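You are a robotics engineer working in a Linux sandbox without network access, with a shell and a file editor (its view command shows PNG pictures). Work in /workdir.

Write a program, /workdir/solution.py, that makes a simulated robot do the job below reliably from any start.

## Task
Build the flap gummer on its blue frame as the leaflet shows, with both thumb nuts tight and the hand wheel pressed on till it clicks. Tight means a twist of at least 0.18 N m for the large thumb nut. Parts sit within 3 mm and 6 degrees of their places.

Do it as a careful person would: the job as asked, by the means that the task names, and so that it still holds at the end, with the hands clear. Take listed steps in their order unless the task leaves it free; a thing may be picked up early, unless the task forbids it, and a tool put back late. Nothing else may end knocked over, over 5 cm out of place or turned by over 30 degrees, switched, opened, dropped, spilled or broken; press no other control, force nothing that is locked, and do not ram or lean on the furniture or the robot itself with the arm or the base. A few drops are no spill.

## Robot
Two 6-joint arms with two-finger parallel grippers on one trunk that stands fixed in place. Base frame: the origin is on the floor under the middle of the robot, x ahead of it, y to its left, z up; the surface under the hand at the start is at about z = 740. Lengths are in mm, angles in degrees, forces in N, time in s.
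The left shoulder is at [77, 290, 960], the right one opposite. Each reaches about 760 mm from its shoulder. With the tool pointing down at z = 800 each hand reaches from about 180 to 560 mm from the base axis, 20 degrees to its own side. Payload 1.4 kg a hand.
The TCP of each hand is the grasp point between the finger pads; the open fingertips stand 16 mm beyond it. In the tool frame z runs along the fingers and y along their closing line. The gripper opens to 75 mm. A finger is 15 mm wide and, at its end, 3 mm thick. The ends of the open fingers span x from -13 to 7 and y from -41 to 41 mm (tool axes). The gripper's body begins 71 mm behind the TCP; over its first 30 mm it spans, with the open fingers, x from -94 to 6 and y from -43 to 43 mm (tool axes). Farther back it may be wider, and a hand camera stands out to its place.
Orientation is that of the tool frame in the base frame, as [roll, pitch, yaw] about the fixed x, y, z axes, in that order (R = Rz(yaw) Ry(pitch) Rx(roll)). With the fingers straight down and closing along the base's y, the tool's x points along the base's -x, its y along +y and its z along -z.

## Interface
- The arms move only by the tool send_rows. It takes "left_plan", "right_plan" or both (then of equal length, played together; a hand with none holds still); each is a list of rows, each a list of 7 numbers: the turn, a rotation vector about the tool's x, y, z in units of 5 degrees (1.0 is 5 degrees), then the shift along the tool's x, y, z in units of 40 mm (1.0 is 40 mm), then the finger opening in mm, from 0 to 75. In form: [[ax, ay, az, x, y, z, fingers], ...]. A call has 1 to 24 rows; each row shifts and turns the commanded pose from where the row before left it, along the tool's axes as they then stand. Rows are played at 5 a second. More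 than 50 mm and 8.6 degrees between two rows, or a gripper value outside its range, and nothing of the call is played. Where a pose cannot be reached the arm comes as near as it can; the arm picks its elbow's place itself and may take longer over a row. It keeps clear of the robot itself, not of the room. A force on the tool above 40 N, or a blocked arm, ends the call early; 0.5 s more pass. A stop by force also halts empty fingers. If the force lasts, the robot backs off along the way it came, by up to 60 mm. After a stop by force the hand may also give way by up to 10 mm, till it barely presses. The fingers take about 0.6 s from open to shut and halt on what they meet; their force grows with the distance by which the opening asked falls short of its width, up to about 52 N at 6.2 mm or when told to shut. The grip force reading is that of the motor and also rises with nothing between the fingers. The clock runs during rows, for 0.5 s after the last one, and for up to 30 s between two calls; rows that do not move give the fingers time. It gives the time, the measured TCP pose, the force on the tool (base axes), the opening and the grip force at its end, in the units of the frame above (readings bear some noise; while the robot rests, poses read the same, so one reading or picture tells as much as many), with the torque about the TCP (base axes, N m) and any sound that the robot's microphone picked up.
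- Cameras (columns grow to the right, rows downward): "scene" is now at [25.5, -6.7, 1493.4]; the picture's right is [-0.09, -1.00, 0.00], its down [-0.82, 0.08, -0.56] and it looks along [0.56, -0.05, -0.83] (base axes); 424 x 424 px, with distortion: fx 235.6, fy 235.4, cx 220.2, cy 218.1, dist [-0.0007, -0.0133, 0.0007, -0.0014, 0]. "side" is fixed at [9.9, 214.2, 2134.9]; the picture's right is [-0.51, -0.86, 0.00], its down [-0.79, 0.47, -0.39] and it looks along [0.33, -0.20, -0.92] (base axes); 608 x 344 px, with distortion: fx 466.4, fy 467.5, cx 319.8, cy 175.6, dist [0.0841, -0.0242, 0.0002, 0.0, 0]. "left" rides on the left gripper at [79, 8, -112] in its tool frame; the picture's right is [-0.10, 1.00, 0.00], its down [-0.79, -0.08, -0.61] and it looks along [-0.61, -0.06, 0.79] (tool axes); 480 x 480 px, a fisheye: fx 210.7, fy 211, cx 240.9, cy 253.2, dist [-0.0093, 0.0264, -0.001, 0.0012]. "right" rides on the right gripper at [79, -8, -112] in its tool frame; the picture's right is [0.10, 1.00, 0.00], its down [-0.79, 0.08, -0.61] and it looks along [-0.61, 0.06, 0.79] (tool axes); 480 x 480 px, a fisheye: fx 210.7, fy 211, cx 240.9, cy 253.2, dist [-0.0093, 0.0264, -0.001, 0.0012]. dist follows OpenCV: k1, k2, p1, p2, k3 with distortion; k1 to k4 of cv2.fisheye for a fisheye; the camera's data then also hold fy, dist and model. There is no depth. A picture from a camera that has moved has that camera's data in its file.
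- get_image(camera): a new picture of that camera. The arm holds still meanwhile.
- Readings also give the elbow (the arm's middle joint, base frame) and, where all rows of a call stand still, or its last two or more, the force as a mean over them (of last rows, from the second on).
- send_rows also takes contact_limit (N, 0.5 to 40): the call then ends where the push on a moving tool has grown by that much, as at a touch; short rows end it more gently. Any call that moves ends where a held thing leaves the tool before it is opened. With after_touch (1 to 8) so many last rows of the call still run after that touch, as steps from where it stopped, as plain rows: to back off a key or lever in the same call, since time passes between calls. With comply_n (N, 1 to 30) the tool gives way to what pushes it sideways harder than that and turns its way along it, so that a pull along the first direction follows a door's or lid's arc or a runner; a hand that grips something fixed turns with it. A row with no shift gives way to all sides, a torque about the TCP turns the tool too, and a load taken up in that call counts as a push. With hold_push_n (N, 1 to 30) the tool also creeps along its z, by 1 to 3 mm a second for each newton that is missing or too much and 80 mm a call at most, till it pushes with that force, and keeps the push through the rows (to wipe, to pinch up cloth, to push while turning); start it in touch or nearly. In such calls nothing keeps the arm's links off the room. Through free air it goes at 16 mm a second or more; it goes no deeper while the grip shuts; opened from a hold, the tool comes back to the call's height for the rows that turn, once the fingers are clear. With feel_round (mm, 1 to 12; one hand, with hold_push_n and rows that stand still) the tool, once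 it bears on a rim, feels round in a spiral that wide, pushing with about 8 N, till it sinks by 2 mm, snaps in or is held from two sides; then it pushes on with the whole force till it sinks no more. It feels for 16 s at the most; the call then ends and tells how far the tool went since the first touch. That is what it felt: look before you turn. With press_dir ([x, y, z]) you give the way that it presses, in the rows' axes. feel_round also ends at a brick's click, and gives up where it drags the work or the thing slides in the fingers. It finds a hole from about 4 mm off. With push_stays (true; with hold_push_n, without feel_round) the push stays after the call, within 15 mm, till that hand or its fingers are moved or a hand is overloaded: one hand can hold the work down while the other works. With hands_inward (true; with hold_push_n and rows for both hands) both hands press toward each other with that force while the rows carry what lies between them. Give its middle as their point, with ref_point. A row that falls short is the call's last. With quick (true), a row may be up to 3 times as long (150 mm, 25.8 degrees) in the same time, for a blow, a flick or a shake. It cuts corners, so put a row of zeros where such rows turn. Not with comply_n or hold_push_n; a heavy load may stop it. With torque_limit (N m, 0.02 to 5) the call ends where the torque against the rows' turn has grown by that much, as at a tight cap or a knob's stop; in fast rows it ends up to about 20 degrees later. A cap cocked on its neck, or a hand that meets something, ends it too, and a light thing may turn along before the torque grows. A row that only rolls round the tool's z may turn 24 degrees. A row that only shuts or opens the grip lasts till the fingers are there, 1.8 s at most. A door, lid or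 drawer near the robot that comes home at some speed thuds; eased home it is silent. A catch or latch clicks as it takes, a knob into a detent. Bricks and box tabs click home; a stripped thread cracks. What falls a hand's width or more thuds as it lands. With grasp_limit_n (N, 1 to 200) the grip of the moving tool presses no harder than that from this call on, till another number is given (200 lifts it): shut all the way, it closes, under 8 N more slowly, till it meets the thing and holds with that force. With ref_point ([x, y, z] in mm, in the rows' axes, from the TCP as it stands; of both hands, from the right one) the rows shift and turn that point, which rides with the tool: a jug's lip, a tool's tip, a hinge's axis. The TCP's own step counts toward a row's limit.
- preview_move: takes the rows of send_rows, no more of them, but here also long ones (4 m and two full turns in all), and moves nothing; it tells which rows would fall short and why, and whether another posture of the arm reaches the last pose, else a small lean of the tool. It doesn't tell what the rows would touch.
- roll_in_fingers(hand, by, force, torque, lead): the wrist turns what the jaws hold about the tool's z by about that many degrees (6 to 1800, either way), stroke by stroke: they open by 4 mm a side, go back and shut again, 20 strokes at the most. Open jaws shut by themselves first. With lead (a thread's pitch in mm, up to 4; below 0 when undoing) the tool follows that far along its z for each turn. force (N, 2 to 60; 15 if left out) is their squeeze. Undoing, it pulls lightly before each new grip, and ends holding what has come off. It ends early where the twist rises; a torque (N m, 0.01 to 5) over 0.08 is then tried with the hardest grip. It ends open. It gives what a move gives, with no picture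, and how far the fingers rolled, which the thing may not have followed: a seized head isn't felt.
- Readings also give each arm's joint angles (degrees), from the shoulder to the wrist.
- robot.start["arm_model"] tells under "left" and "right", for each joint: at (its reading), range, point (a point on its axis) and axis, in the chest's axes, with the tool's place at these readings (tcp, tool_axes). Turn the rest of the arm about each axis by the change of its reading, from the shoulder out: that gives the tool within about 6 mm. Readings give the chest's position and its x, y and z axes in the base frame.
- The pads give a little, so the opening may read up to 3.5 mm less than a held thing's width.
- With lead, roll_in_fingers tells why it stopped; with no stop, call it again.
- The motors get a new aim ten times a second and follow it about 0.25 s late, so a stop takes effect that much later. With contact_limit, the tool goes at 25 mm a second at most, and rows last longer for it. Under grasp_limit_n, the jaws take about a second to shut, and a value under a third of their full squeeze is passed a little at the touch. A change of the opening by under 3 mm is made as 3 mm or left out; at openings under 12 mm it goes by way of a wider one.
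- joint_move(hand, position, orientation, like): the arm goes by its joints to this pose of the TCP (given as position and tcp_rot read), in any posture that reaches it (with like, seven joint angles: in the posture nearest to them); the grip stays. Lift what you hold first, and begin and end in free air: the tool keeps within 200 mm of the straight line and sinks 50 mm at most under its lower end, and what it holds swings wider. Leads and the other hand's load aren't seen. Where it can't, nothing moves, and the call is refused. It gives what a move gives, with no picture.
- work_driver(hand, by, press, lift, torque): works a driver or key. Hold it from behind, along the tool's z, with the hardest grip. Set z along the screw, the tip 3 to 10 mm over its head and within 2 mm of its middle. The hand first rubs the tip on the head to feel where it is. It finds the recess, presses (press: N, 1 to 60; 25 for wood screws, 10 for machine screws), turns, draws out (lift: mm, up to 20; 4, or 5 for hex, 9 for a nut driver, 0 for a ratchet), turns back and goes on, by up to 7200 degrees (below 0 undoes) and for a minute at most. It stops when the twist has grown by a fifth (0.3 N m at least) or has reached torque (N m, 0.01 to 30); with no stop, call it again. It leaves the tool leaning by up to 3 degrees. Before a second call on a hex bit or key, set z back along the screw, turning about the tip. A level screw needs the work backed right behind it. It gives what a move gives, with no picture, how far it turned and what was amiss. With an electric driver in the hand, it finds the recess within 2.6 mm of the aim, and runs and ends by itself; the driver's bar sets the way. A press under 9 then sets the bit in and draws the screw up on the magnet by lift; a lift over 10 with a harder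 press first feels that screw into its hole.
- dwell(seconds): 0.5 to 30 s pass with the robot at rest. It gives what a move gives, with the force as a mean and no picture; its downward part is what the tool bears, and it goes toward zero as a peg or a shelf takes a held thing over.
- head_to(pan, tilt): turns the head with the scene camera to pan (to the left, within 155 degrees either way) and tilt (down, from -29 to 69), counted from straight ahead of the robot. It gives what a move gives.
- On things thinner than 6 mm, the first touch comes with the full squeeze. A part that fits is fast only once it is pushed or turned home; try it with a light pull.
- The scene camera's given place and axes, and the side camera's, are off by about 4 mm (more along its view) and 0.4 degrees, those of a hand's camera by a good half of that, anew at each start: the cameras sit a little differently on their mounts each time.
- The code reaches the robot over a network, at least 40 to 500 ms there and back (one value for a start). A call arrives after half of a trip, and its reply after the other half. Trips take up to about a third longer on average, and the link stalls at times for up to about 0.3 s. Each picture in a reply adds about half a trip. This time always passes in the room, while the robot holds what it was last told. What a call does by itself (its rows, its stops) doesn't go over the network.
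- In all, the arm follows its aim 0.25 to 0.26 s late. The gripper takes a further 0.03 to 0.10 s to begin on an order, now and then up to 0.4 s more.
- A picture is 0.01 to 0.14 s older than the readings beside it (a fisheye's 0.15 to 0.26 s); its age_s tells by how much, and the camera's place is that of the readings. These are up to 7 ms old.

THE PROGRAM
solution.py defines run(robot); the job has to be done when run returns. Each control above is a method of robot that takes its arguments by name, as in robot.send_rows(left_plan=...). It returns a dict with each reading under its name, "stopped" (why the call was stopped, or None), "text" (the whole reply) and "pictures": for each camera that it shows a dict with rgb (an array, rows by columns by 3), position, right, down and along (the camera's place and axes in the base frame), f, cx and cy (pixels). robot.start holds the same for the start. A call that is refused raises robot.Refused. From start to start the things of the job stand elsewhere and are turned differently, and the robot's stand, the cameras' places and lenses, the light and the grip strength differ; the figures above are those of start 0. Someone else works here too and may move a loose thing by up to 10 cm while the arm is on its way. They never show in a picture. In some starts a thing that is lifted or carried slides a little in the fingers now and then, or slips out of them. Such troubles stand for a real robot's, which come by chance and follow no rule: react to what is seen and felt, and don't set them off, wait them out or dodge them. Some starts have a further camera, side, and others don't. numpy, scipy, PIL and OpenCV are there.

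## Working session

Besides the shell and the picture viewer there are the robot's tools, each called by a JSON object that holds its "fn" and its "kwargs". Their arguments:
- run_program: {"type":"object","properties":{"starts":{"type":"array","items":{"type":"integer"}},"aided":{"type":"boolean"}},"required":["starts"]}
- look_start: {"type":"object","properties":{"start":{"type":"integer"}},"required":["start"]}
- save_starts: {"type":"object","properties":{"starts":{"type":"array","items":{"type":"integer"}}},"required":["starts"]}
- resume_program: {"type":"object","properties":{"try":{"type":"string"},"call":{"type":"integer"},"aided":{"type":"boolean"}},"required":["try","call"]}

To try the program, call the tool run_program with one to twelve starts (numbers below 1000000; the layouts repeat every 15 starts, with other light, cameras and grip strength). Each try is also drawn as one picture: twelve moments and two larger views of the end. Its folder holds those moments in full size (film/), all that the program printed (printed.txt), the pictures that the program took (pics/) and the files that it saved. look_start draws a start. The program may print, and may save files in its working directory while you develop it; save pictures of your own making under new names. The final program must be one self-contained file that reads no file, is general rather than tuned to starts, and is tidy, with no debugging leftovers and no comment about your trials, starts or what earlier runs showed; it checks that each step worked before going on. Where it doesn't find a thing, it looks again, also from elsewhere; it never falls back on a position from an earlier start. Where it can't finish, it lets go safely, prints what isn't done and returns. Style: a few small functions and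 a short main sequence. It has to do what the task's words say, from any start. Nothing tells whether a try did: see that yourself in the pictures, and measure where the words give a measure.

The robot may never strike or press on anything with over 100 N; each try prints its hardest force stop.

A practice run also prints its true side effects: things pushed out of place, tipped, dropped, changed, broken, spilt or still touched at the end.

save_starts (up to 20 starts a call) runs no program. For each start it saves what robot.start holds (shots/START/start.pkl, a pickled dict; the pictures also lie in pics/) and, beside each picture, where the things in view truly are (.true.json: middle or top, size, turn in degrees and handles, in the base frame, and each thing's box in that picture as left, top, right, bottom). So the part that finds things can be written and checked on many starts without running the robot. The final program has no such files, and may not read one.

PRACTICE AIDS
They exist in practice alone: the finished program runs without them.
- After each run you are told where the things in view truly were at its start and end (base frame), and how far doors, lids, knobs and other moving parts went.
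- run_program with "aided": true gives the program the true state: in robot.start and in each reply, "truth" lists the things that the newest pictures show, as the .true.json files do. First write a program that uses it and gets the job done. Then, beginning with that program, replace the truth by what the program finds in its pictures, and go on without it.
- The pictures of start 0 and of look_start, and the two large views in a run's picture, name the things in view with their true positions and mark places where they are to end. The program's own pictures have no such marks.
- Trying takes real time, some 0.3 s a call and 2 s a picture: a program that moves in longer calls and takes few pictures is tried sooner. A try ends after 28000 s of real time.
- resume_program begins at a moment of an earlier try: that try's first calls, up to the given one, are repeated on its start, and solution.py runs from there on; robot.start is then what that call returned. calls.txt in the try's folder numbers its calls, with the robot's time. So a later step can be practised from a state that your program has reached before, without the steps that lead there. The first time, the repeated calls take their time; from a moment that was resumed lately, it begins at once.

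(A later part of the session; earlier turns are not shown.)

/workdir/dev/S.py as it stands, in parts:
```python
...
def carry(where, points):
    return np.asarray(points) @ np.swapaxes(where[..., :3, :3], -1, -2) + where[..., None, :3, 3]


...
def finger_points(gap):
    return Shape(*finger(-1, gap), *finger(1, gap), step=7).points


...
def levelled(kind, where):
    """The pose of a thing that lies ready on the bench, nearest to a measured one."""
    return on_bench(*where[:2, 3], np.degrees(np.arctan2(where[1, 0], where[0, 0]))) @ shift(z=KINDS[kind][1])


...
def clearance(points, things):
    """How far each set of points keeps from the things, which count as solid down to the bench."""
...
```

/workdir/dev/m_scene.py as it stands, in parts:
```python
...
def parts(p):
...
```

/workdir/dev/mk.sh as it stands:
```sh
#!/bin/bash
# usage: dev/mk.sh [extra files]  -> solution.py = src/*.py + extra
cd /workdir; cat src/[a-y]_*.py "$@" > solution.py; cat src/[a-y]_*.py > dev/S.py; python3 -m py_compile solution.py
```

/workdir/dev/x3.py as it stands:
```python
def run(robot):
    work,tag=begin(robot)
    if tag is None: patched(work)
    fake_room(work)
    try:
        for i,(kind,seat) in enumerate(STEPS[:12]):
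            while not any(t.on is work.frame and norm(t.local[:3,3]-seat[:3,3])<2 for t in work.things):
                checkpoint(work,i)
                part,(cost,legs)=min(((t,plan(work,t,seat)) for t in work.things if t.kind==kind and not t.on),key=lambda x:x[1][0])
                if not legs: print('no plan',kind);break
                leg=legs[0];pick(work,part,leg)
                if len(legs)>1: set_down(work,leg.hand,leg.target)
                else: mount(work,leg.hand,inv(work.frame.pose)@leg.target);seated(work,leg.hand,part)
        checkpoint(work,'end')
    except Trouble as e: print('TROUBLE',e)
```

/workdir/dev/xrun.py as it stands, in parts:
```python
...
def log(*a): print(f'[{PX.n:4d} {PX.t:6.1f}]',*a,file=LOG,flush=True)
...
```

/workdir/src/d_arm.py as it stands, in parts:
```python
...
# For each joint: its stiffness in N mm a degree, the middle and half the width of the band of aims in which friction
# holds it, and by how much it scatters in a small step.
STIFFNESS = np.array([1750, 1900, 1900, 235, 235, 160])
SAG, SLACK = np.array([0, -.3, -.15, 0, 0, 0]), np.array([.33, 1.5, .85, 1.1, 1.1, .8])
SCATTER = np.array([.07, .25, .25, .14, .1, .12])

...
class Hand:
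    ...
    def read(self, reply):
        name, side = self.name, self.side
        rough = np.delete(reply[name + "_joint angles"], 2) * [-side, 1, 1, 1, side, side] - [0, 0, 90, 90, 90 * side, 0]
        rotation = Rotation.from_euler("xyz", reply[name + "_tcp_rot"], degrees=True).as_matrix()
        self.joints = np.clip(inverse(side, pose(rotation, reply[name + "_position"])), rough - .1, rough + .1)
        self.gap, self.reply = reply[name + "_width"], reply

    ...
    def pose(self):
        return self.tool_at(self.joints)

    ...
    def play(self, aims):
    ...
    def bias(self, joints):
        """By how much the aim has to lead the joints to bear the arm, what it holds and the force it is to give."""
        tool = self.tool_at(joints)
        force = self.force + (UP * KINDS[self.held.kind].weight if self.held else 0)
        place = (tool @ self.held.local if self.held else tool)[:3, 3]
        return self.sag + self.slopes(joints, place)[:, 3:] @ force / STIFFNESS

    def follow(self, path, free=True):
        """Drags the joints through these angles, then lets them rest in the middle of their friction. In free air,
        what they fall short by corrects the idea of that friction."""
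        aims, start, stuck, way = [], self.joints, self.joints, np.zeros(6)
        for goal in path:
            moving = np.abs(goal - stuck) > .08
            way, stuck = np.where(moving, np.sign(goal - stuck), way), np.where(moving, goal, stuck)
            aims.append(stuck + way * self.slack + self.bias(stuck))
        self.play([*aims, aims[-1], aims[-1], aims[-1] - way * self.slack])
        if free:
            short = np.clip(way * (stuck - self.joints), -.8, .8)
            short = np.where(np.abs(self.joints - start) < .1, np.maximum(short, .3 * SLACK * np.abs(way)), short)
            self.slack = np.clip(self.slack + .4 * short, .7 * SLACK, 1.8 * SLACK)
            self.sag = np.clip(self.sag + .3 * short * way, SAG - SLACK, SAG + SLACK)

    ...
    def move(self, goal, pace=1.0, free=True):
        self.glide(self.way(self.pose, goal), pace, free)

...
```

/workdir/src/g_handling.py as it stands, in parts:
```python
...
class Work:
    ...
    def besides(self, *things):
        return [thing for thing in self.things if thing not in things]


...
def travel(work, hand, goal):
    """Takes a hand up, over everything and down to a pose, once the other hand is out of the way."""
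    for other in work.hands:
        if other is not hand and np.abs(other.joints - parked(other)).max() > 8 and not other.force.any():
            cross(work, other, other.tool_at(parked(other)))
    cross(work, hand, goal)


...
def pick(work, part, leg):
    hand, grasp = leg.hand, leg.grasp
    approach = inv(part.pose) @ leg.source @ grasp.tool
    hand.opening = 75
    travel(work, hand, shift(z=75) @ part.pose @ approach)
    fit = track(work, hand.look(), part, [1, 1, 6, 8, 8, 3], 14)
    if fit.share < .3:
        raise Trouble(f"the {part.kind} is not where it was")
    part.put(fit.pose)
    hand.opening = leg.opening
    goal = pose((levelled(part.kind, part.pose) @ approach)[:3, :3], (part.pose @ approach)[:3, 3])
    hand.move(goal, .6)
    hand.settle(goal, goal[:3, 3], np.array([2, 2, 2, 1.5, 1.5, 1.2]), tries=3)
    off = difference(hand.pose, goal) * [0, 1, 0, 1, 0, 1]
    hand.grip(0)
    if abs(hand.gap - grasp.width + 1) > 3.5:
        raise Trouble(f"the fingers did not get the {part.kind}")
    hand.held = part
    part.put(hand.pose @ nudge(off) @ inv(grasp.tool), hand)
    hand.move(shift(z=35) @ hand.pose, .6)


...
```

```bash
cd /workdir && python3 - <<'E'
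s=open('src/d_arm.py').read()
s=s.replace('''# holds it, and by how much it scatters in a small step.''','''# holds it, by how much it scatters in a small step, and by how many rows it trails the shoulder.''')
s=s.replace('SCATTER = np.array([.07, .25, .25, .14, .1, .12])','SCATTER, LAG = np.array([.07, .25, .25, .14, .1, .12]), np.array([0, 0, 0, .6, .6, .6])')
s=s.replace('''        for goal in path:
            moving''','''        for goal, speed in zip(path, np.gradient([start, *path, path[-1]], axis=0)[1:]):
            moving''')
s=s.replace('''            aims.append(stuck + way * self.slack + self.bias(stuck))
        self.play([*aims, aims[-1], aims[-1], aims[-1] - way * self.slack])''','''            rest = stuck + self.bias(stuck)
            aims.append(rest + way * self.slack + LAG * speed)
        self.play([*aims, *[rest + way * self.slack] * 2, rest])''')
open('src/d_arm.py','w').write(s)
s=open('src/g_handling.py').read()
s=s.replace('''    hand.opening = leg.opening
    goal = pose((levelled(part.kind, part.pose) @ approach)[:3, :3], (part.pose @ approach)[:3, 3])
    hand.move(goal, .6)
''','''    goal = pose((levelled(part.kind, part.pose) @ approach)[:3, :3], (part.pose @ approach)[:3, 3])
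    hand.opening = next((gap for gap in range(75, int(leg.opening), -8)
                         if clearance(carry(goal, finger_points(gap)), work.besides(part)) > 10), leg.opening)
    hand.move(goal, .4)
''')
open('src/g_handling.py','w').write(s)
E
dev/mk.sh dev/xrun.py dev/x3.py
```

```text
(no output)
```

{"fn": "run_program", "kwargs": {"starts": [24,29], "aided": true}}

```text
start 24: the program ran to its end; ended at 303 s after 178 calls; force stops 0; side effects: gummer wiper is still touched; picture: runs/016_start24/film.png
truly, at the start (base frame, mm): gummer frame middle [423.0, 399.0, 809.0], turned -45.0 degrees; bearing block middle [255.0, 387.0, 756.0], turned -144.0 degrees; bearing block middle [550.0, 494.0, 756.0], turned -164.0 degrees; bearing block middle [280.0, 260.0, 756.0], turned 89.0 degrees; bearing block middle [491.0, 544.0, 756.0], turned -136.0 degrees; brass gumming roller middle [263.0, 629.0, 766.0], turned -112.0 degrees; red pressure roller middle [286.0, 706.0, 766.0], turned -112.0 degrees; paste trough middle [153.0, 540.0, 751.0], turned -56.0 degrees; wiper bar middle [37.0, 510.0, 751.0], turned 133.0 degrees; feed table middle [792.0, 302.0, 757.0], turned -48.0 degrees; guide fence middle [552.0, 338.0, 748.0], turned 129.0 degrees; cap plate middle [400.0, 245.0, 744.0], turned 179.0 degrees; rubber buffer middle [476.0, 56.0, 745.0], turned -151.0 degrees; guide fence middle [688.0, 77.0, 748.0], turned -90.0 degrees; cap plate middle [625.0, 171.0, 744.0], turned 63.0 degrees; large thumb nut middle [565.0, -4.0, 746.0], turned -171.0 degrees
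truly, at the end (base frame, mm): gummer frame middle [423.0, 399.0, 809.0], turned -45.0 degrees; bearing block middle [498.0, 346.0, 802.0], turned -45.0 degrees; bearing block middle [550.0, 494.0, 756.0], turned -164.0 degrees; bearing block middle [280.0, 260.0, 756.0], turned 89.0 degrees; bearing block middle [369.0, 473.0, 802.0], turned 135.0 degrees; brass gumming roller middle [439.0, 405.0, 796.0], turned -135.0 degrees; red pressure roller middle [286.0, 705.0, 766.0], turned -112.0 degrees; paste trough middle [433.0, 409.0, 775.0], turned 135.0 degrees; wiper bar middle [30.0, 504.0, 751.0], turned 132.0 degrees; feed table middle [792.0, 302.0, 757.0], turned -48.0 degrees; guide fence middle [552.0, 338.0, 748.0], turned 129.0 degrees; cap plate middle [400.0, 245.0, 744.0], turned 179.0 degrees; guide fence middle [688.0, 77.0, 748.0], turned -90.0 degrees; cap plate middle [625.0, 171.0, 744.0], turned 63.0 degrees; large thumb nut middle [565.0, -4.0, 746.0], turned -171.0 degrees; large thumb nut middle [557.0, 207.0, 746.0], turned 158.0 degrees
TROUBLE the fingers did not get the wiper

start 29: the program ran to its end; ended at 228 s after 127 calls; force stops 0; side effects: gummer roller is still touched; picture: runs/016_start29/film.png
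truly, at the start (base frame, mm): gummer frame middle [494.0, -136.0, 809.0], turned -82.0 degrees; bearing block middle [633.0, -40.0, 756.0], turned 70.0 degrees; bearing block middle [296.0, -274.0, 756.0], turned 29.0 degrees; bearing block middle [664.0, -247.0, 756.0], turned -98.0 degrees; bearing block middle [345.0, -196.0, 756.0], turned 25.0 degrees; brass gumming roller middle [499.0, 188.0, 766.0], turned 172.0 degrees; red pressure roller middle [579.0, 184.0, 766.0], turned 172.0 degrees; paste trough middle [402.0, 72.0, 751.0], turned -87.0 degrees; wiper bar middle [305.0, 149.0, 751.0], turned -97.0 degrees; feed table middle [514.0, -362.0, 757.0], turned -86.0 degrees; guide fence middle [304.0, -99.0, 748.0], turned 9.0 degrees; cap plate middle [412.0, -320.0, 744.0], turned -5.0 degrees; rubber buffer middle [512.0, -608.0, 745.0], turned -94.0 degrees; guide fence middle [537.0, -486.0, 748.0], turned 99.0 degrees; cap plate middle [624.0, -383.0, 744.0], turned -159.0 degrees; rubber buffer middle [640.0, -540.0, 745.0], turned -45.0 degrees
truly, at the end (base frame, mm): gummer frame middle [494.0, -136.0, 809.0], turned -82.0 degrees; bearing block middle [633.0, -40.0, 756.0], turned 70.0 degrees; bearing block middle [520.0, -224.0, 802.0], turned 98.0 degrees; bearing block middle [664.0, -247.0, 756.0], turned -98.0 degrees; bearing block middle [496.0, -45.0, 802.0], turned 99.0 degrees; brass gumming roller middle [494.0, -149.0, 867.0], turned 6.0 degrees; red pressure roller middle [578.0, 184.0, 766.0], turned 172.0 degrees; paste trough middle [509.0, -135.0, 775.0], turned -82.0 degrees; wiper bar middle [305.0, 149.0, 751.0], turned -97.0 degrees; feed table middle [514.0, -362.0, 757.0], turned -86.0 degrees; guide fence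 middle [304.0, -99.0, 748.0], turned 9.0 degrees; cap plate middle [412.0, -320.0, 744.0], turned -5.0 degrees; rubber buffer middle [512.0, -608.0, 745.0], turned -94.0 degrees; guide fence middle [537.0, -486.0, 748.0], turned 99.0 degrees; cap plate middle [624.0, -383.0, 744.0], turned -159.0 degrees; rubber buffer middle [640.0, -540.0, 745.0], turned -45.0 degrees
TROUBLE the frame is not where it was
```

```bash
cd /workdir; cat > dev/lg.sh <<'E'
#!/bin/bash
# compact log view: lg.sh run from to
awk -v a=${2:-0} -v b=${3:-99999} '{n=substr($0,2,4)+0} n>=a&&n<=b' /workdir/runs/$1/log.txt | sed -E "s/\('in frame', array\(/@/; s/\)\)//; s/, +/ /g; s/ +/ /g; s/\[ /[/g; s/ \]/]/g; s/-0\. /0 /g; s/\. / /g; s/\.\]/]/g; s/^\[([0-9]+) [0-9.]+\]/\1/" | cut -c1-${W:-170}
E
chmod +x dev/lg.sh; dev/lg.sh 016_start24 45 | grep -v 'fit frame'| sed 's/ sag.*//'
```

```text
45 pick 
49 fit block 0.74 moved [-0.5 -0.5 0.3 0.3 1.3 -0.6] @[-0.1 -0.7 0.5 90.9 17.9 136.5] TRUE [90.5 16.4] foot 136 tilt 1
50 lower off [0.2 -0.3 0 -1 -0.3 -0.7]
51 fit block 0.66 moved [-0.2 -0.1 -0.2 0.1 -0.4 0.4] @[0 -0.4 -0.2 90.5 16.1 114.3] TRUE [90.5 15] foot 116 tilt 0
53 settle 2 calls left [0.7 -0.7 -1.1 0.2 0.3 0]
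54 fit block 0.67 moved [0.9 -0.2 -0.1 0 0 0.2] @[0.8 -0.9 1 91.4 16.7 114.6] TRUE [91.9 15] foot 116 tilt 1
55 settle 1 calls left [0 0.1 0.1 0.2 0.1 0]
56 dip 18.4 went 16.2 F [-2.8 -0.3 -1.2]
56 enter 
59 lower off [0.1 -0.1 0 -0.8 -0.7 -3.6]
60 grip 27.3 -> 27.4 0.0 z 820.5 F [-2.7 -0.3 -0.7]
61 mount 
62 fit block 0.58 moved [-0.9 -0.7 -1.2 0.9 0.5 -1.7] @[-0.9 -0.7 -1.2 90.9 15.9 43.8] TRUE [90.5 15] foot 46 tilt 0
62 seated True
62 CHECKPOINT 2
62 plan trough 11.4 left w50 tilt10 c0.1 [151.7 536.3]->[431.1 395.4] q[72 19 48 -74 8 49] q[14 36 12 -54 -8 -61]
65 fit trough 0.64 moved [-0.2 -1.7 -0.1 0.8 -1.4 -2] 
66 settle 0 calls left [0 -0.2 0.1 0.7 0.4 -0.8]
67 grip 0 -> 49.8 54.1 z 761.6 F [-0.5 -1.0 0.2]
68 pick 
72 fit trough 0.52 moved [-0.5 -1.1 0.1 -2 -0.2 4.7] @[-0.7 -1.3 -0.1 -2.7 15.2 141.1] TRUE [-2.8 15] foot 142 tilt 2
74 lower off [0.2 0 0.3 -0.4 -0.7 0.3]
75 fit trough 0.51 moved [0.2 0.7 -0.1 -0.4 -0.1 -0.5] @[0 0.7 -0.4 0 14.5 116.3] TRUE [0 13.6] foot 117 tilt 1
79 settle 4 calls left [-0.2 -0.7 0 -0.5 0.1 0]
80 fit trough 0.51 moved [0.2 0.1 -0.2 0 -0.1 -0.3] @[0.7 0.3 -0.1 1.4 17.2 116] TRUE [2.1 15.7] foot 116 tilt 1
82 settle 2 calls left [-0.4 -0.4 0 0 -0.1 0]
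83 dip 15.4 went 13.7 F [-0.5 0.5 -1.6]
83 enter 
84 lower off [0.3 0.2 0 0.7 -2.5 2.4]
85 fit trough 0.48 moved [-0.4 -0.9 0.3 0.5 0.1 0.8] @[-0.8 -0.6 0.2 0.1 12.9 83.3] TRUE [-0.7 12.9] foot 83 tilt 1
91 settle 6 calls left [0.3 -0.4 -0.1 0 0 0]
92 fit trough 0.49 moved [-0.2 0 0 0 0 0] @[0 -0.4 0.1 0.9 17 82.9] TRUE [-0.7 17.1] foot 83 tilt 1
94 settle 2 calls left [0.8 -0.5 -0.2 -0.2 0 0]
95 dip 14.7 went 12.7 F [-2.3 -0.1 -0.7]
95 enter 
97 lower off [0.1 0.1 -0.1 0 -1 0.2]
98 fit trough 0.61 moved [-0.2 -0.1 0 -0.7 -0.1 0.2] @[-0.4 0 0.1 -0.7 14.3 32.9] TRUE [-0.7 14.3] foot 34 tilt 1
100 settle 2 calls left [0 -0.1 -0.2 -0.5 -0.1 0]
101 fit trough 0.59 moved [-0.2 -0.1 0 -0.1 0 -0.1] @[0.6 -0.6 0.1 1.9 18.6 32.5] TRUE [2.1 18.5] foot 32 tilt 2
101 settle 0 calls left [0.3 -0.1 -0.1 -0.6 -0.2 0]
102 dip 16.5 went 7.8 F [-2.9 -1.1 2.9]
103 lower off [0.6 0.3 -0.2 2.2 -1.2 5.4]
104 fit trough 0.63 moved [0.1 0 0 0 0 0.1] @[-0.5 0.3 0.2 -1.5 14.1 27.4] TRUE [-1.4 13.6] foot 28 tilt 1
107 settle 3 calls left [0.5 0 -0.4 -0.3 0.1 0]
108 fit trough 0.59 moved [0 0 0 0 0 -0] @[-0.2 -0.4 0.4 0.4 15.9 26.8] TRUE [1.4 16.4] foot 28 tilt 1
108 settle 0 calls left [0.4 0 -0.4 -0.7 0.2 0]
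109 dip 10.5 went 2.3 F [-1.8 0.1 2.1]
110 lower off [0.1 0 -0.2 0.9 0.2 1.5]
111 fit trough 0.60 moved [-0.1 0.1 0 0.3 0 0] @[-0.2 0 0.1 -0.4 15.5 31.4] TRUE [-0.7 15.7] foot 33 tilt 1
116 settle 5 calls left [0.7 -0.1 -0.4 -0.1 0 0]
117 fit trough 0.58 moved [0 0 0 -0.3 0 -0] @[0.2 -0.9 0.4 2.1 18 31.8] TRUE [2.8 17.8] foot 31 tilt 2
120 settle 3 calls left [0.7 0 -0.1 -0.2 0.3 0]
121 dip 15.8 went 9.7 F [-3.0 -0.6 0.2]
121 enter 
122 lower off [0.7 0 -0.1 -0.5 -0.7 -4.3]
123 grip 56.8 -> 56.6 0.1 z 784.4 F [-1.0 0.5 -1.1]
124 mount 
125 fit trough 0.54 moved [-0.9 0.3 0.1 0.3 -0.9 1.6] @[-0.9 0.3 0.1 0.3 14.5 23.4] TRUE [0 15] foot 24 tilt 0
125 seated True
125 CHECKPOINT 3
125 plan brass roller 11.0 left w34 tilt10 c0.1 [258.4 626.9]->[429.6 397.3] q[59 38 13 -53 -10 -83] q[11 26 28 -72 1 -59]
128 fit brass roller 0.42 moved [0 0 -0.6 3.9 -2.6 0.8] 
131 settle 2 calls left [0.3 1 -0.5 -0.5 -0.4 -1.3]
132 grip 0 -> 33.3 54.6 z 773.6 F [0.9 1.6 0.2]
133 pick 
136 fit brass roller 0.60 moved [0 0.5 0 -2.9 0 3.3] @[-2.5 1.6 -0.1 -6 7.2 136.3] TRUE [1.4 5.1] foot 116 tilt 92
137 lower off [1.1 0.8 0 4 -5.8 3.1]
138 fit brass roller 0.59 moved [0 0 0 0 -0.1 0.1] @[-1.1 0.9 0 -3.4 10.6 115.8] TRUE [3.5 10] foot 97 tilt 91
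144 settle 6 calls left [-0.4 0.2 0 -0.2 0 0]
145 fit brass roller 0.63 moved [0 0.1 -0.1 0 0.1 0.1] @[0.9 -0.1 0 0.6 16.4 117.8] TRUE [8.5 16.4] foot 101 tilt 90
151 settle 6 calls left [0.2 -0.4 0.2 0.2 -0.1 0]
152 dip 13.1 went 15.5 F [1.1 0.0 -4.7]
152 enter 
153 lower off [0.1 0 -0.1 0.8 -1.6 1.7]
154 fit brass roller 0.62 moved [0 0.6 0 0.2 0 0.6] @[-0.1 0.6 0.2 -0.3 14.2 86.4] TRUE [7.1 13.6] foot 68 tilt 90
160 settle 6 calls left [-0.3 -0.3 0.4 0.2 0.5 0]
161 fit brass roller 0.59 moved [0 -0.6 0 -0.1 0 -0.6] @[0.7 -0.7 -0.6 1.2 16.7 85.7] TRUE [9.2 15.7] foot 70 tilt 90
164 settle 3 calls left [0 0 -0.1 0.3 -0.1 0]
165 dip 14.3 went 11.9 F [-1.1 0.3 -3.4]
165 enter 
166 lower off [0.1 0.2 0 -1.7 1.5 -2.8]
167 grip 40.3 -> 40.2 0.1 z 801.9 F [-0.9 -0.2 -1.5]
168 mount 
169 fit brass roller 0.49 moved [0 -1.3 0 0.4 -0.1 -3.4] @[0 -1.3 -0.3 0.4 16.2 51.4] TRUE [7.1 16.4] foot 32 tilt 90
169 seated False
169 CHECKPOINT 4
169 plan wiper 18.3 left w8.2 tilt20 c0.4 [28.7 501.5]->[458.8 423.7] q[111 34 33 -49 -7 19] q[8 59 -29 -18 17 -53]
173 fit wiper 0.80 moved [-0.2 -0.5 -0.6 -4 -2.7 0.9] 
177 settle 3 calls left [0 -1 0.9 2.3 -0.3 0.3]
178 grip 0 -> 23.4 53.5 z 766.3 F [0.3 -0.9 -0.2]
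178 pick TROUBLE the fingers did not get the wiper
```

```bash
cd /workdir && ./py dev/replay.py 016_start24 left 86 94 | cut -c1-160; ./py dev/replay.py 016_start24 left 133 160| cut -c1-160; dev/lg.sh 016_start24 130 165 | grep settle;  dev/lg.sh 016_start29 60 | grep -v 'fit frame 0.[4-9]'| sed 's/ sag.*//' | tail -22
```

```text
  86  4 lead [ 0.03 -0.3  -0.26 -1.74  1.85 -1.21] moved [-0.09 -0.02 -0.   -0.47  0.5  -0.15] rest [ 0.13 -0.28 -0.25 -0.41 -0.03 -0.2 ]
  87  4 lead [ 0.03 -0.3  -0.26 -1.53  0.13 -0.01] moved [ 0.01  0.03 -0.02 -0.59 -0.03 -0.03] rest [ 0.03 -0.33 -0.24  0.06  0.16  0.01]
  88  4 lead [ 0.03 -0.3  -0.26  1.16  0.13 -0.01] moved [-0.01  0.08 -0.12  0.18  0.04 -0.01] rest [ 0.04 -0.37 -0.14  0.08  0.09 -0.  ]
  89  4 lead [ 0.03 -0.3  -0.26  1.24  0.13 -0.01] moved [-0.03  0.    0.02  0.07 -0.05  0.01] rest [ 0.06 -0.3  -0.27  0.19  0.18 -0.03]
  90  4 lead [ 0.03 -0.3  -0.26  1.38  0.13 -0.01] moved [-0.08 -0.04  0.04  0.13  0.05  0.06] rest [ 0.12 -0.26 -0.3   0.15  0.09 -0.08]
  91  4 lead [ 0.03 -0.3  -0.26  0.08  1.61 -0.01] moved [ 0.   -0.03  0.06 -0.07  0.14 -0.  ] rest [ 0.03 -0.27 -0.31  0.14  0.18 -0.01]
  93  4 lead [ 0.03 -0.3  -0.26  0.08 -1.53 -0.01] moved [ 0.05 -0.01 -0.    0.01 -0.23 -0.04] rest [-0.02 -0.29 -0.25  0.07  0.01  0.03]
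  94  4 lead [ 0.03 -0.3  -0.26  0.08 -1.5  -0.01] moved [ 0.    0.    0.   -0.02 -0.22  0.  ] rest [ 0.03 -0.3  -0.26  0.09  0.09 -0.02]
 133  8 lead [-0.06 -6.65 -3.22  8.08  0.13  0.1 ] moved [-0.11 -3.51 -1.7   6.88  0.01  0.1 ] rest [ 0.05 -1.17 -0.77 -0.1   0.12 -0.  ]
 134 20 lead [-47.87 -17.17   7.8   -7.79  11.95  24.32] moved [-47.38 -17.34   7.35  -5.61  10.12  23.47] rest [-0.07 -2.08 -0.54 -1.02  0.66  0.11]
 135  1 lead  moved [ 0.04 -0.05  0.04 -0.04 -0.1  -0.01] rest [-0.11 -2.03 -0.58 -0.98  0.75  0.12]
 137  8 lead [-0.75  2.21  3.34 -8.75  2.09  0.09] moved [-0.29  1.6   3.26 -6.58  0.55  0.01] rest [-0.04 -1.33 -0.84 -0.68  0.16  0.08]
 139  4 lead [-0.06 -1.03 -0.54 -3.85  0.26  0.09] moved [ 0.07 -0.04  0.07 -1.52 -0.01 -0.05] rest [-0.12 -1.   -0.61 -0.63  0.26  0.14]
 140  4 lead [-0.06 -1.03 -0.54 -2.64 -1.37  0.09] moved [-0.12 -0.05  0.07 -0.24 -0.82  0.07] rest [ 0.06 -0.98 -0.61 -0.56  0.79  0.03]
 141  4 lead [-0.06 -1.03 -0.54 -2.63  2.43  0.09] moved [ 0.03  0.08 -0.14 -0.23  0.74 -0.08] rest [-0.08 -1.11 -0.39 -0.49  0.57  0.17]
 142  4 lead [-0.06 -1.03 -0.54  1.72  0.46  0.09] moved [-0.02 -0.04  0.11  1.75  0.04  0.04] rest [-0.03 -1.   -0.65 -1.97  0.42  0.05]
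 143  4 lead [-0.06 -1.03 -0.54 -4.06  0.46  0.09] moved [ 0.08 -0.02  0.05 -1.49 -0.01 -0.06] rest [-0.14 -1.01 -0.59 -0.96  0.47  0.16]
 144  4 lead [-0.06 -1.03 -0.54 -2.83  0.46  0.09] moved [-0.02  0.04 -0.1  -0.21 -0.05  0.08] rest [-0.03 -1.07 -0.44 -0.9   0.52  0.01]
 146  4 lead [-0.06 -1.03 -0.54  1.19  0.46  1.18] moved [ 0.06 -0.05  0.11  1.3  -0.01  0.55] rest [-0.12 -0.98 -0.65 -1.87  0.47 -0.12]
 147  4 lead [-0.06 -1.03 -0.54 -3.77 -1.01 -1.03] moved [-0.05  0.02 -0.05 -1.72 -0.55 -0.03] rest [-0.01 -1.05 -0.49 -0.6   0.71 -0.34]
 148  4 lead [-0.06 -1.03 -0.54  0.96  2.08 -1.24] moved [-0.06  0.04 -0.03  0.9   0.43 -0.  ] rest [-0.   -1.07 -0.51 -1.21  0.57 -0.43]
 149  4 lead [-0.06 -1.03 -0.54 -2.5   0.55 -1.51] moved [ 0.1  -0.04  0.01 -0.01 -0.12 -0.07] rest [-0.16 -0.99 -0.55 -1.33  0.66 -0.5 ]
 150  4 lead [-0.06 -1.03 -0.54 -2.74  0.55 -1.63] moved [-0.06  0.02  0.01 -0.01  0.07 -0.47] rest [ 0.01 -1.05 -0.54 -1.44  0.48 -0.09]
 151  4 lead [-0.06 -1.03 -0.54 -2.85  0.55 -0.22] moved [ 0.03  0.01 -0.02 -0.2   0.01  0.  ] rest [-0.09 -1.04 -0.52 -1.23  0.54 -0.23]
 152 10 lead [-0.06  2.8  -0.54 -1.12  0.55 -0.22] moved [-0.05  2.48  0.    0.   -0.01 -0.01] rest [-0.   -1.45 -0.54 -1.12  0.55 -0.21]
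 153  8 lead [-0.06  1.37  3.4  -8.9   1.91  0.92] moved [-0.03  0.84  3.56 -6.71  0.25  0.31] rest [-0.03 -1.24 -0.9  -0.73  0.56 -0.38]
 155  4 lead [-0.06 -1.1  -0.65 -3.15  1.87 -1.68] moved [-0.04 -0.05  0.04 -0.68  0.28 -0.34] rest [-0.02 -1.05 -0.69 -1.16  0.49 -0.41]
 156  4 lead [ 1.07 -1.1  -0.65 -1.05 -2.15 -1.71] moved [ 0.53  0.01 -0.05  0.08 -1.7  -0.6 ] rest [ 0.13 -1.11 -0.59 -1.13  0.63 -0.12]
 157  4 lead [-0.   -1.1  -0.65 -1.05  2.1   0.95] moved [-0.05  0.02 -0.02  0.01  0.27  0.08] rest [ 0.05 -1.11 -0.63 -1.06  0.8  -0.04]
 158  4 lead [-0.   -1.1  -0.65 -1.05  2.1  -0.18] moved [-0.03 -0.02  0.07 -0.08  0.14 -0.  ] rest [ 0.03 -1.07 -0.71 -0.97  0.83 -0.18]
 159  4 lead [-0.   -1.1  -0.65 -1.05  2.16 -0.18] moved [-0.06 -0.02  0.04 -0.06  0.16  0.02] rest [ 0.06 -1.07 -0.69 -0.99  0.8  -0.21]
 160  4 lead [-0.   -1.1  -0.65 -1.05  2.22 -0.18] moved [-0.08 -0.01  0.03 -0.01  0.21 -0.08] rest [ 0.07 -1.08 -0.68 -1.05  0.77 -0.11]
131 settle 2 calls left [0.3 1 -0.5 -0.5 -0.4 -1.3] sag [-0.1 -0.4 -0.2 0.2 0.1 0.1] slack [0.4 2 0.8 1.3 1.2 0.7]
144 settle 6 calls left [-0.4 0.2 0 -0.2 0 0] sag [-0.1 -1 -0.5 -0.8 0.4 0.1] slack [0.4 1.8 0.7 1.8 1.2 0.7]
151 settle 6 calls left [0.2 -0.4 0.2 0.2 -0.1 0] sag [-0.1 -1 -0.5 -1.1 0.5 -0.2] slack [0.4 1.8 0.7 1.5 1.1 1]
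160 settle 6 calls left [-0.3 -0.3 0.4 0.2 0.5 0] sag [0 -1.1 -0.6 -1 0.7 -0.2] slack [0.5 1.7 0.6 1.4 1.3 1]
164 settle 3 calls left [0 0 -0.1 0.3 -0.1 0] sag [0 -1.1 -0.6 -1 0.5 -0.2] slack [0.5 1.7 0.6 1.4 1.1 1]
99 enter 
101 lower off [-0.1 0.2 0 0.1 -0.3 -0.2]
102 fit trough 0.61 moved [-0.8 -0.9 -0.4 0.2 0.1 -0.5] @[0.7 0.7 -0.5 0 15.6 32.6] TRUE [1.1 15.8] foot 35 tilt 0
105 settle 3 calls left [-0.4 0.4 -0.2 0.4 0 0]
106 fit trough 0.61 moved [-0.5 0 0 0.2 0 -0.2] @[1.7 0.5 0.3 -0.7 17.5 31.7] TRUE [1.4 17.8] foot 34 tilt 1
107 settle 1 calls left [-0.6 0.8 -0.1 0.2 0 0]
108 dip 15.7 went 11.4 F [-3.9 -1.6 -0.7]
108 enter 
109 lower off [-0.1 -0.3 -0.2 -1.5 0.4 -2.8]
110 grip 56.5 -> 56.4 0.2 z 790.3 F [1.0 0.2 -1.1]
111 mount 
112 fit trough 0.53 moved [-2.8 0.5 0.5 -1.5 -1.3 2.8] @[2.8 -0.5 0.5 1.5 16.7 24.6] TRUE [1.1 15.8] foot 24 tilt 0
112 seated False
112 CHECKPOINT 3
112 plan brass roller 14.0 left w34 tilt20 c0.4 [490.4 193.7]->[494.1 -136.4] q[-11 51 -9 -42 -19 -87] q[-59 72 -12 -130 45 -70]
119 fit brass roller 0.38 moved [0 -1 -0.4 6.6 0.7 0.9] 
121 settle 1 calls left [0.4 0.4 -0.1 -0.4 -0.3 0.4]
122 grip 0 -> 33.0 56.2 z 771.1 F [-3.6 0.9 -0.6]
123 pick 
127 fit brass roller 0.58 moved [0 -1.3 0.2 0.1 -0.5 2.2] @[-0.7 -1.6 -2.2 6.3 6 138.3] TRUE [12.9 -1] foot 104 tilt 90
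127 fit frame 0.19 moved [0.8 -1.6 -0.5 7.7 10.4 7] 
127 mount TROUBLE the frame is not where it was
```

```bash
cd /workdir
cat dev/t_survey.py; time ./py dev/t_survey.py 19 2>&1 | tail -30
```

```text
from off import *
import sys
for s in map(int,sys.argv[1:]):
    H,V,th=load(s);V=V[:22];hs=list(H.values());t0=time.time()
    for h in hs: align_camera(h,[v for v in V if v.hand is h][:8])
    things=[];f=sightings([TopView(v) for v in V],['frame'],spread=np.array([5,5,10,20,20,20]));seen=add_things(things,f);sh=[round(x.share,2) for x in seen[0][1]]
    seen=[(t,[x for x in fs if x.share>.75*fs[0].share]) for t,fs in seen]
    calibrate(hs,seen);o1=np.r_[hs[0].offsets,hs[1].offsets];t1=time.time()
    f=sightings([TopView(v) for v in V],[k for k in KINDS if k!='frame'],things[:1],np.array([1.5,1.5,10,10,10,5]));t2=time.time()
    seen+=add_things(things,f);calibrate(hs,seen)
    print('start',s,np.array(sh),np.round([t1-t0,t2-t1,time.time()-t2]),np.r_[hs[0].offsets,hs[1].offsets].round(1),'d',np.abs(np.r_[hs[0].offsets,hs[1].offsets]-o1).max().round(1))
    o=[];E=[]
    for t,fs in seen:
        m=carry(t.pose,t.shape.middle)[0];d=[(norm((x[1]-m)[:2]),x[0],(x[1]-m)[:2]) for x in th];d=min(d,key=lambda a:a[0]);sup=[x[0] for x in f if x[2] is fs]
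        nxt=[x[0] for x in f if x[1]==t.kind and not any(x[2] is y[1] for y in seen)][:1]
        if d[1]==t.kind and d[0]<30: E.append(d[2])
        elif t.kind not in('nut','wheel','rack'): print('   BAD',t.kind,m.round(),d[:2],sup)
        if sup and (sup[0]<.25 or (nxt and nxt[0]>.5*sup[0])): o.append(f'{t.kind} {len(fs)} {sup[0]:.2f}/{(nxt or [0])[0]:.2f}')
    print('   n',len(things),'err mean',np.mean(E,0),'max',np.abs(E-np.mean(E,0)).max(0),'; '.join(o))
    pickle.dump(([(t.kind,t.pose) for t in things],[(h.offsets,h.mount) for h in hs]),open(f'/workdir/data/world{s}.pkl','wb'))
start 19 [0.59 0.59 0.54 0.52 0.52 0.53 0.28 0.27] [10. 27.  1.] [-1.9 -0.6 -0.4  1.4  1.9 -2.2 -0.5 -0.2  0.5  3.2 -1.1 -1.1] d 1.0
   BAD trough [223. 511. 751.] (np.float64(312.419209898936), 'wiper') [np.float64(0.21299891009867788)]
   n 20 err mean [13.99  6.19] max [8.75 4.17] cap 3 0.85/0.44; nut 3 0.76/0.44; cap 4 0.60/0.44; wiper 2 0.42/0.28; trough 3 0.21/0.33; rack 9 0.10/0.01
real	0m38.908s
user	0m38.005s
sys	0m0.861s
```

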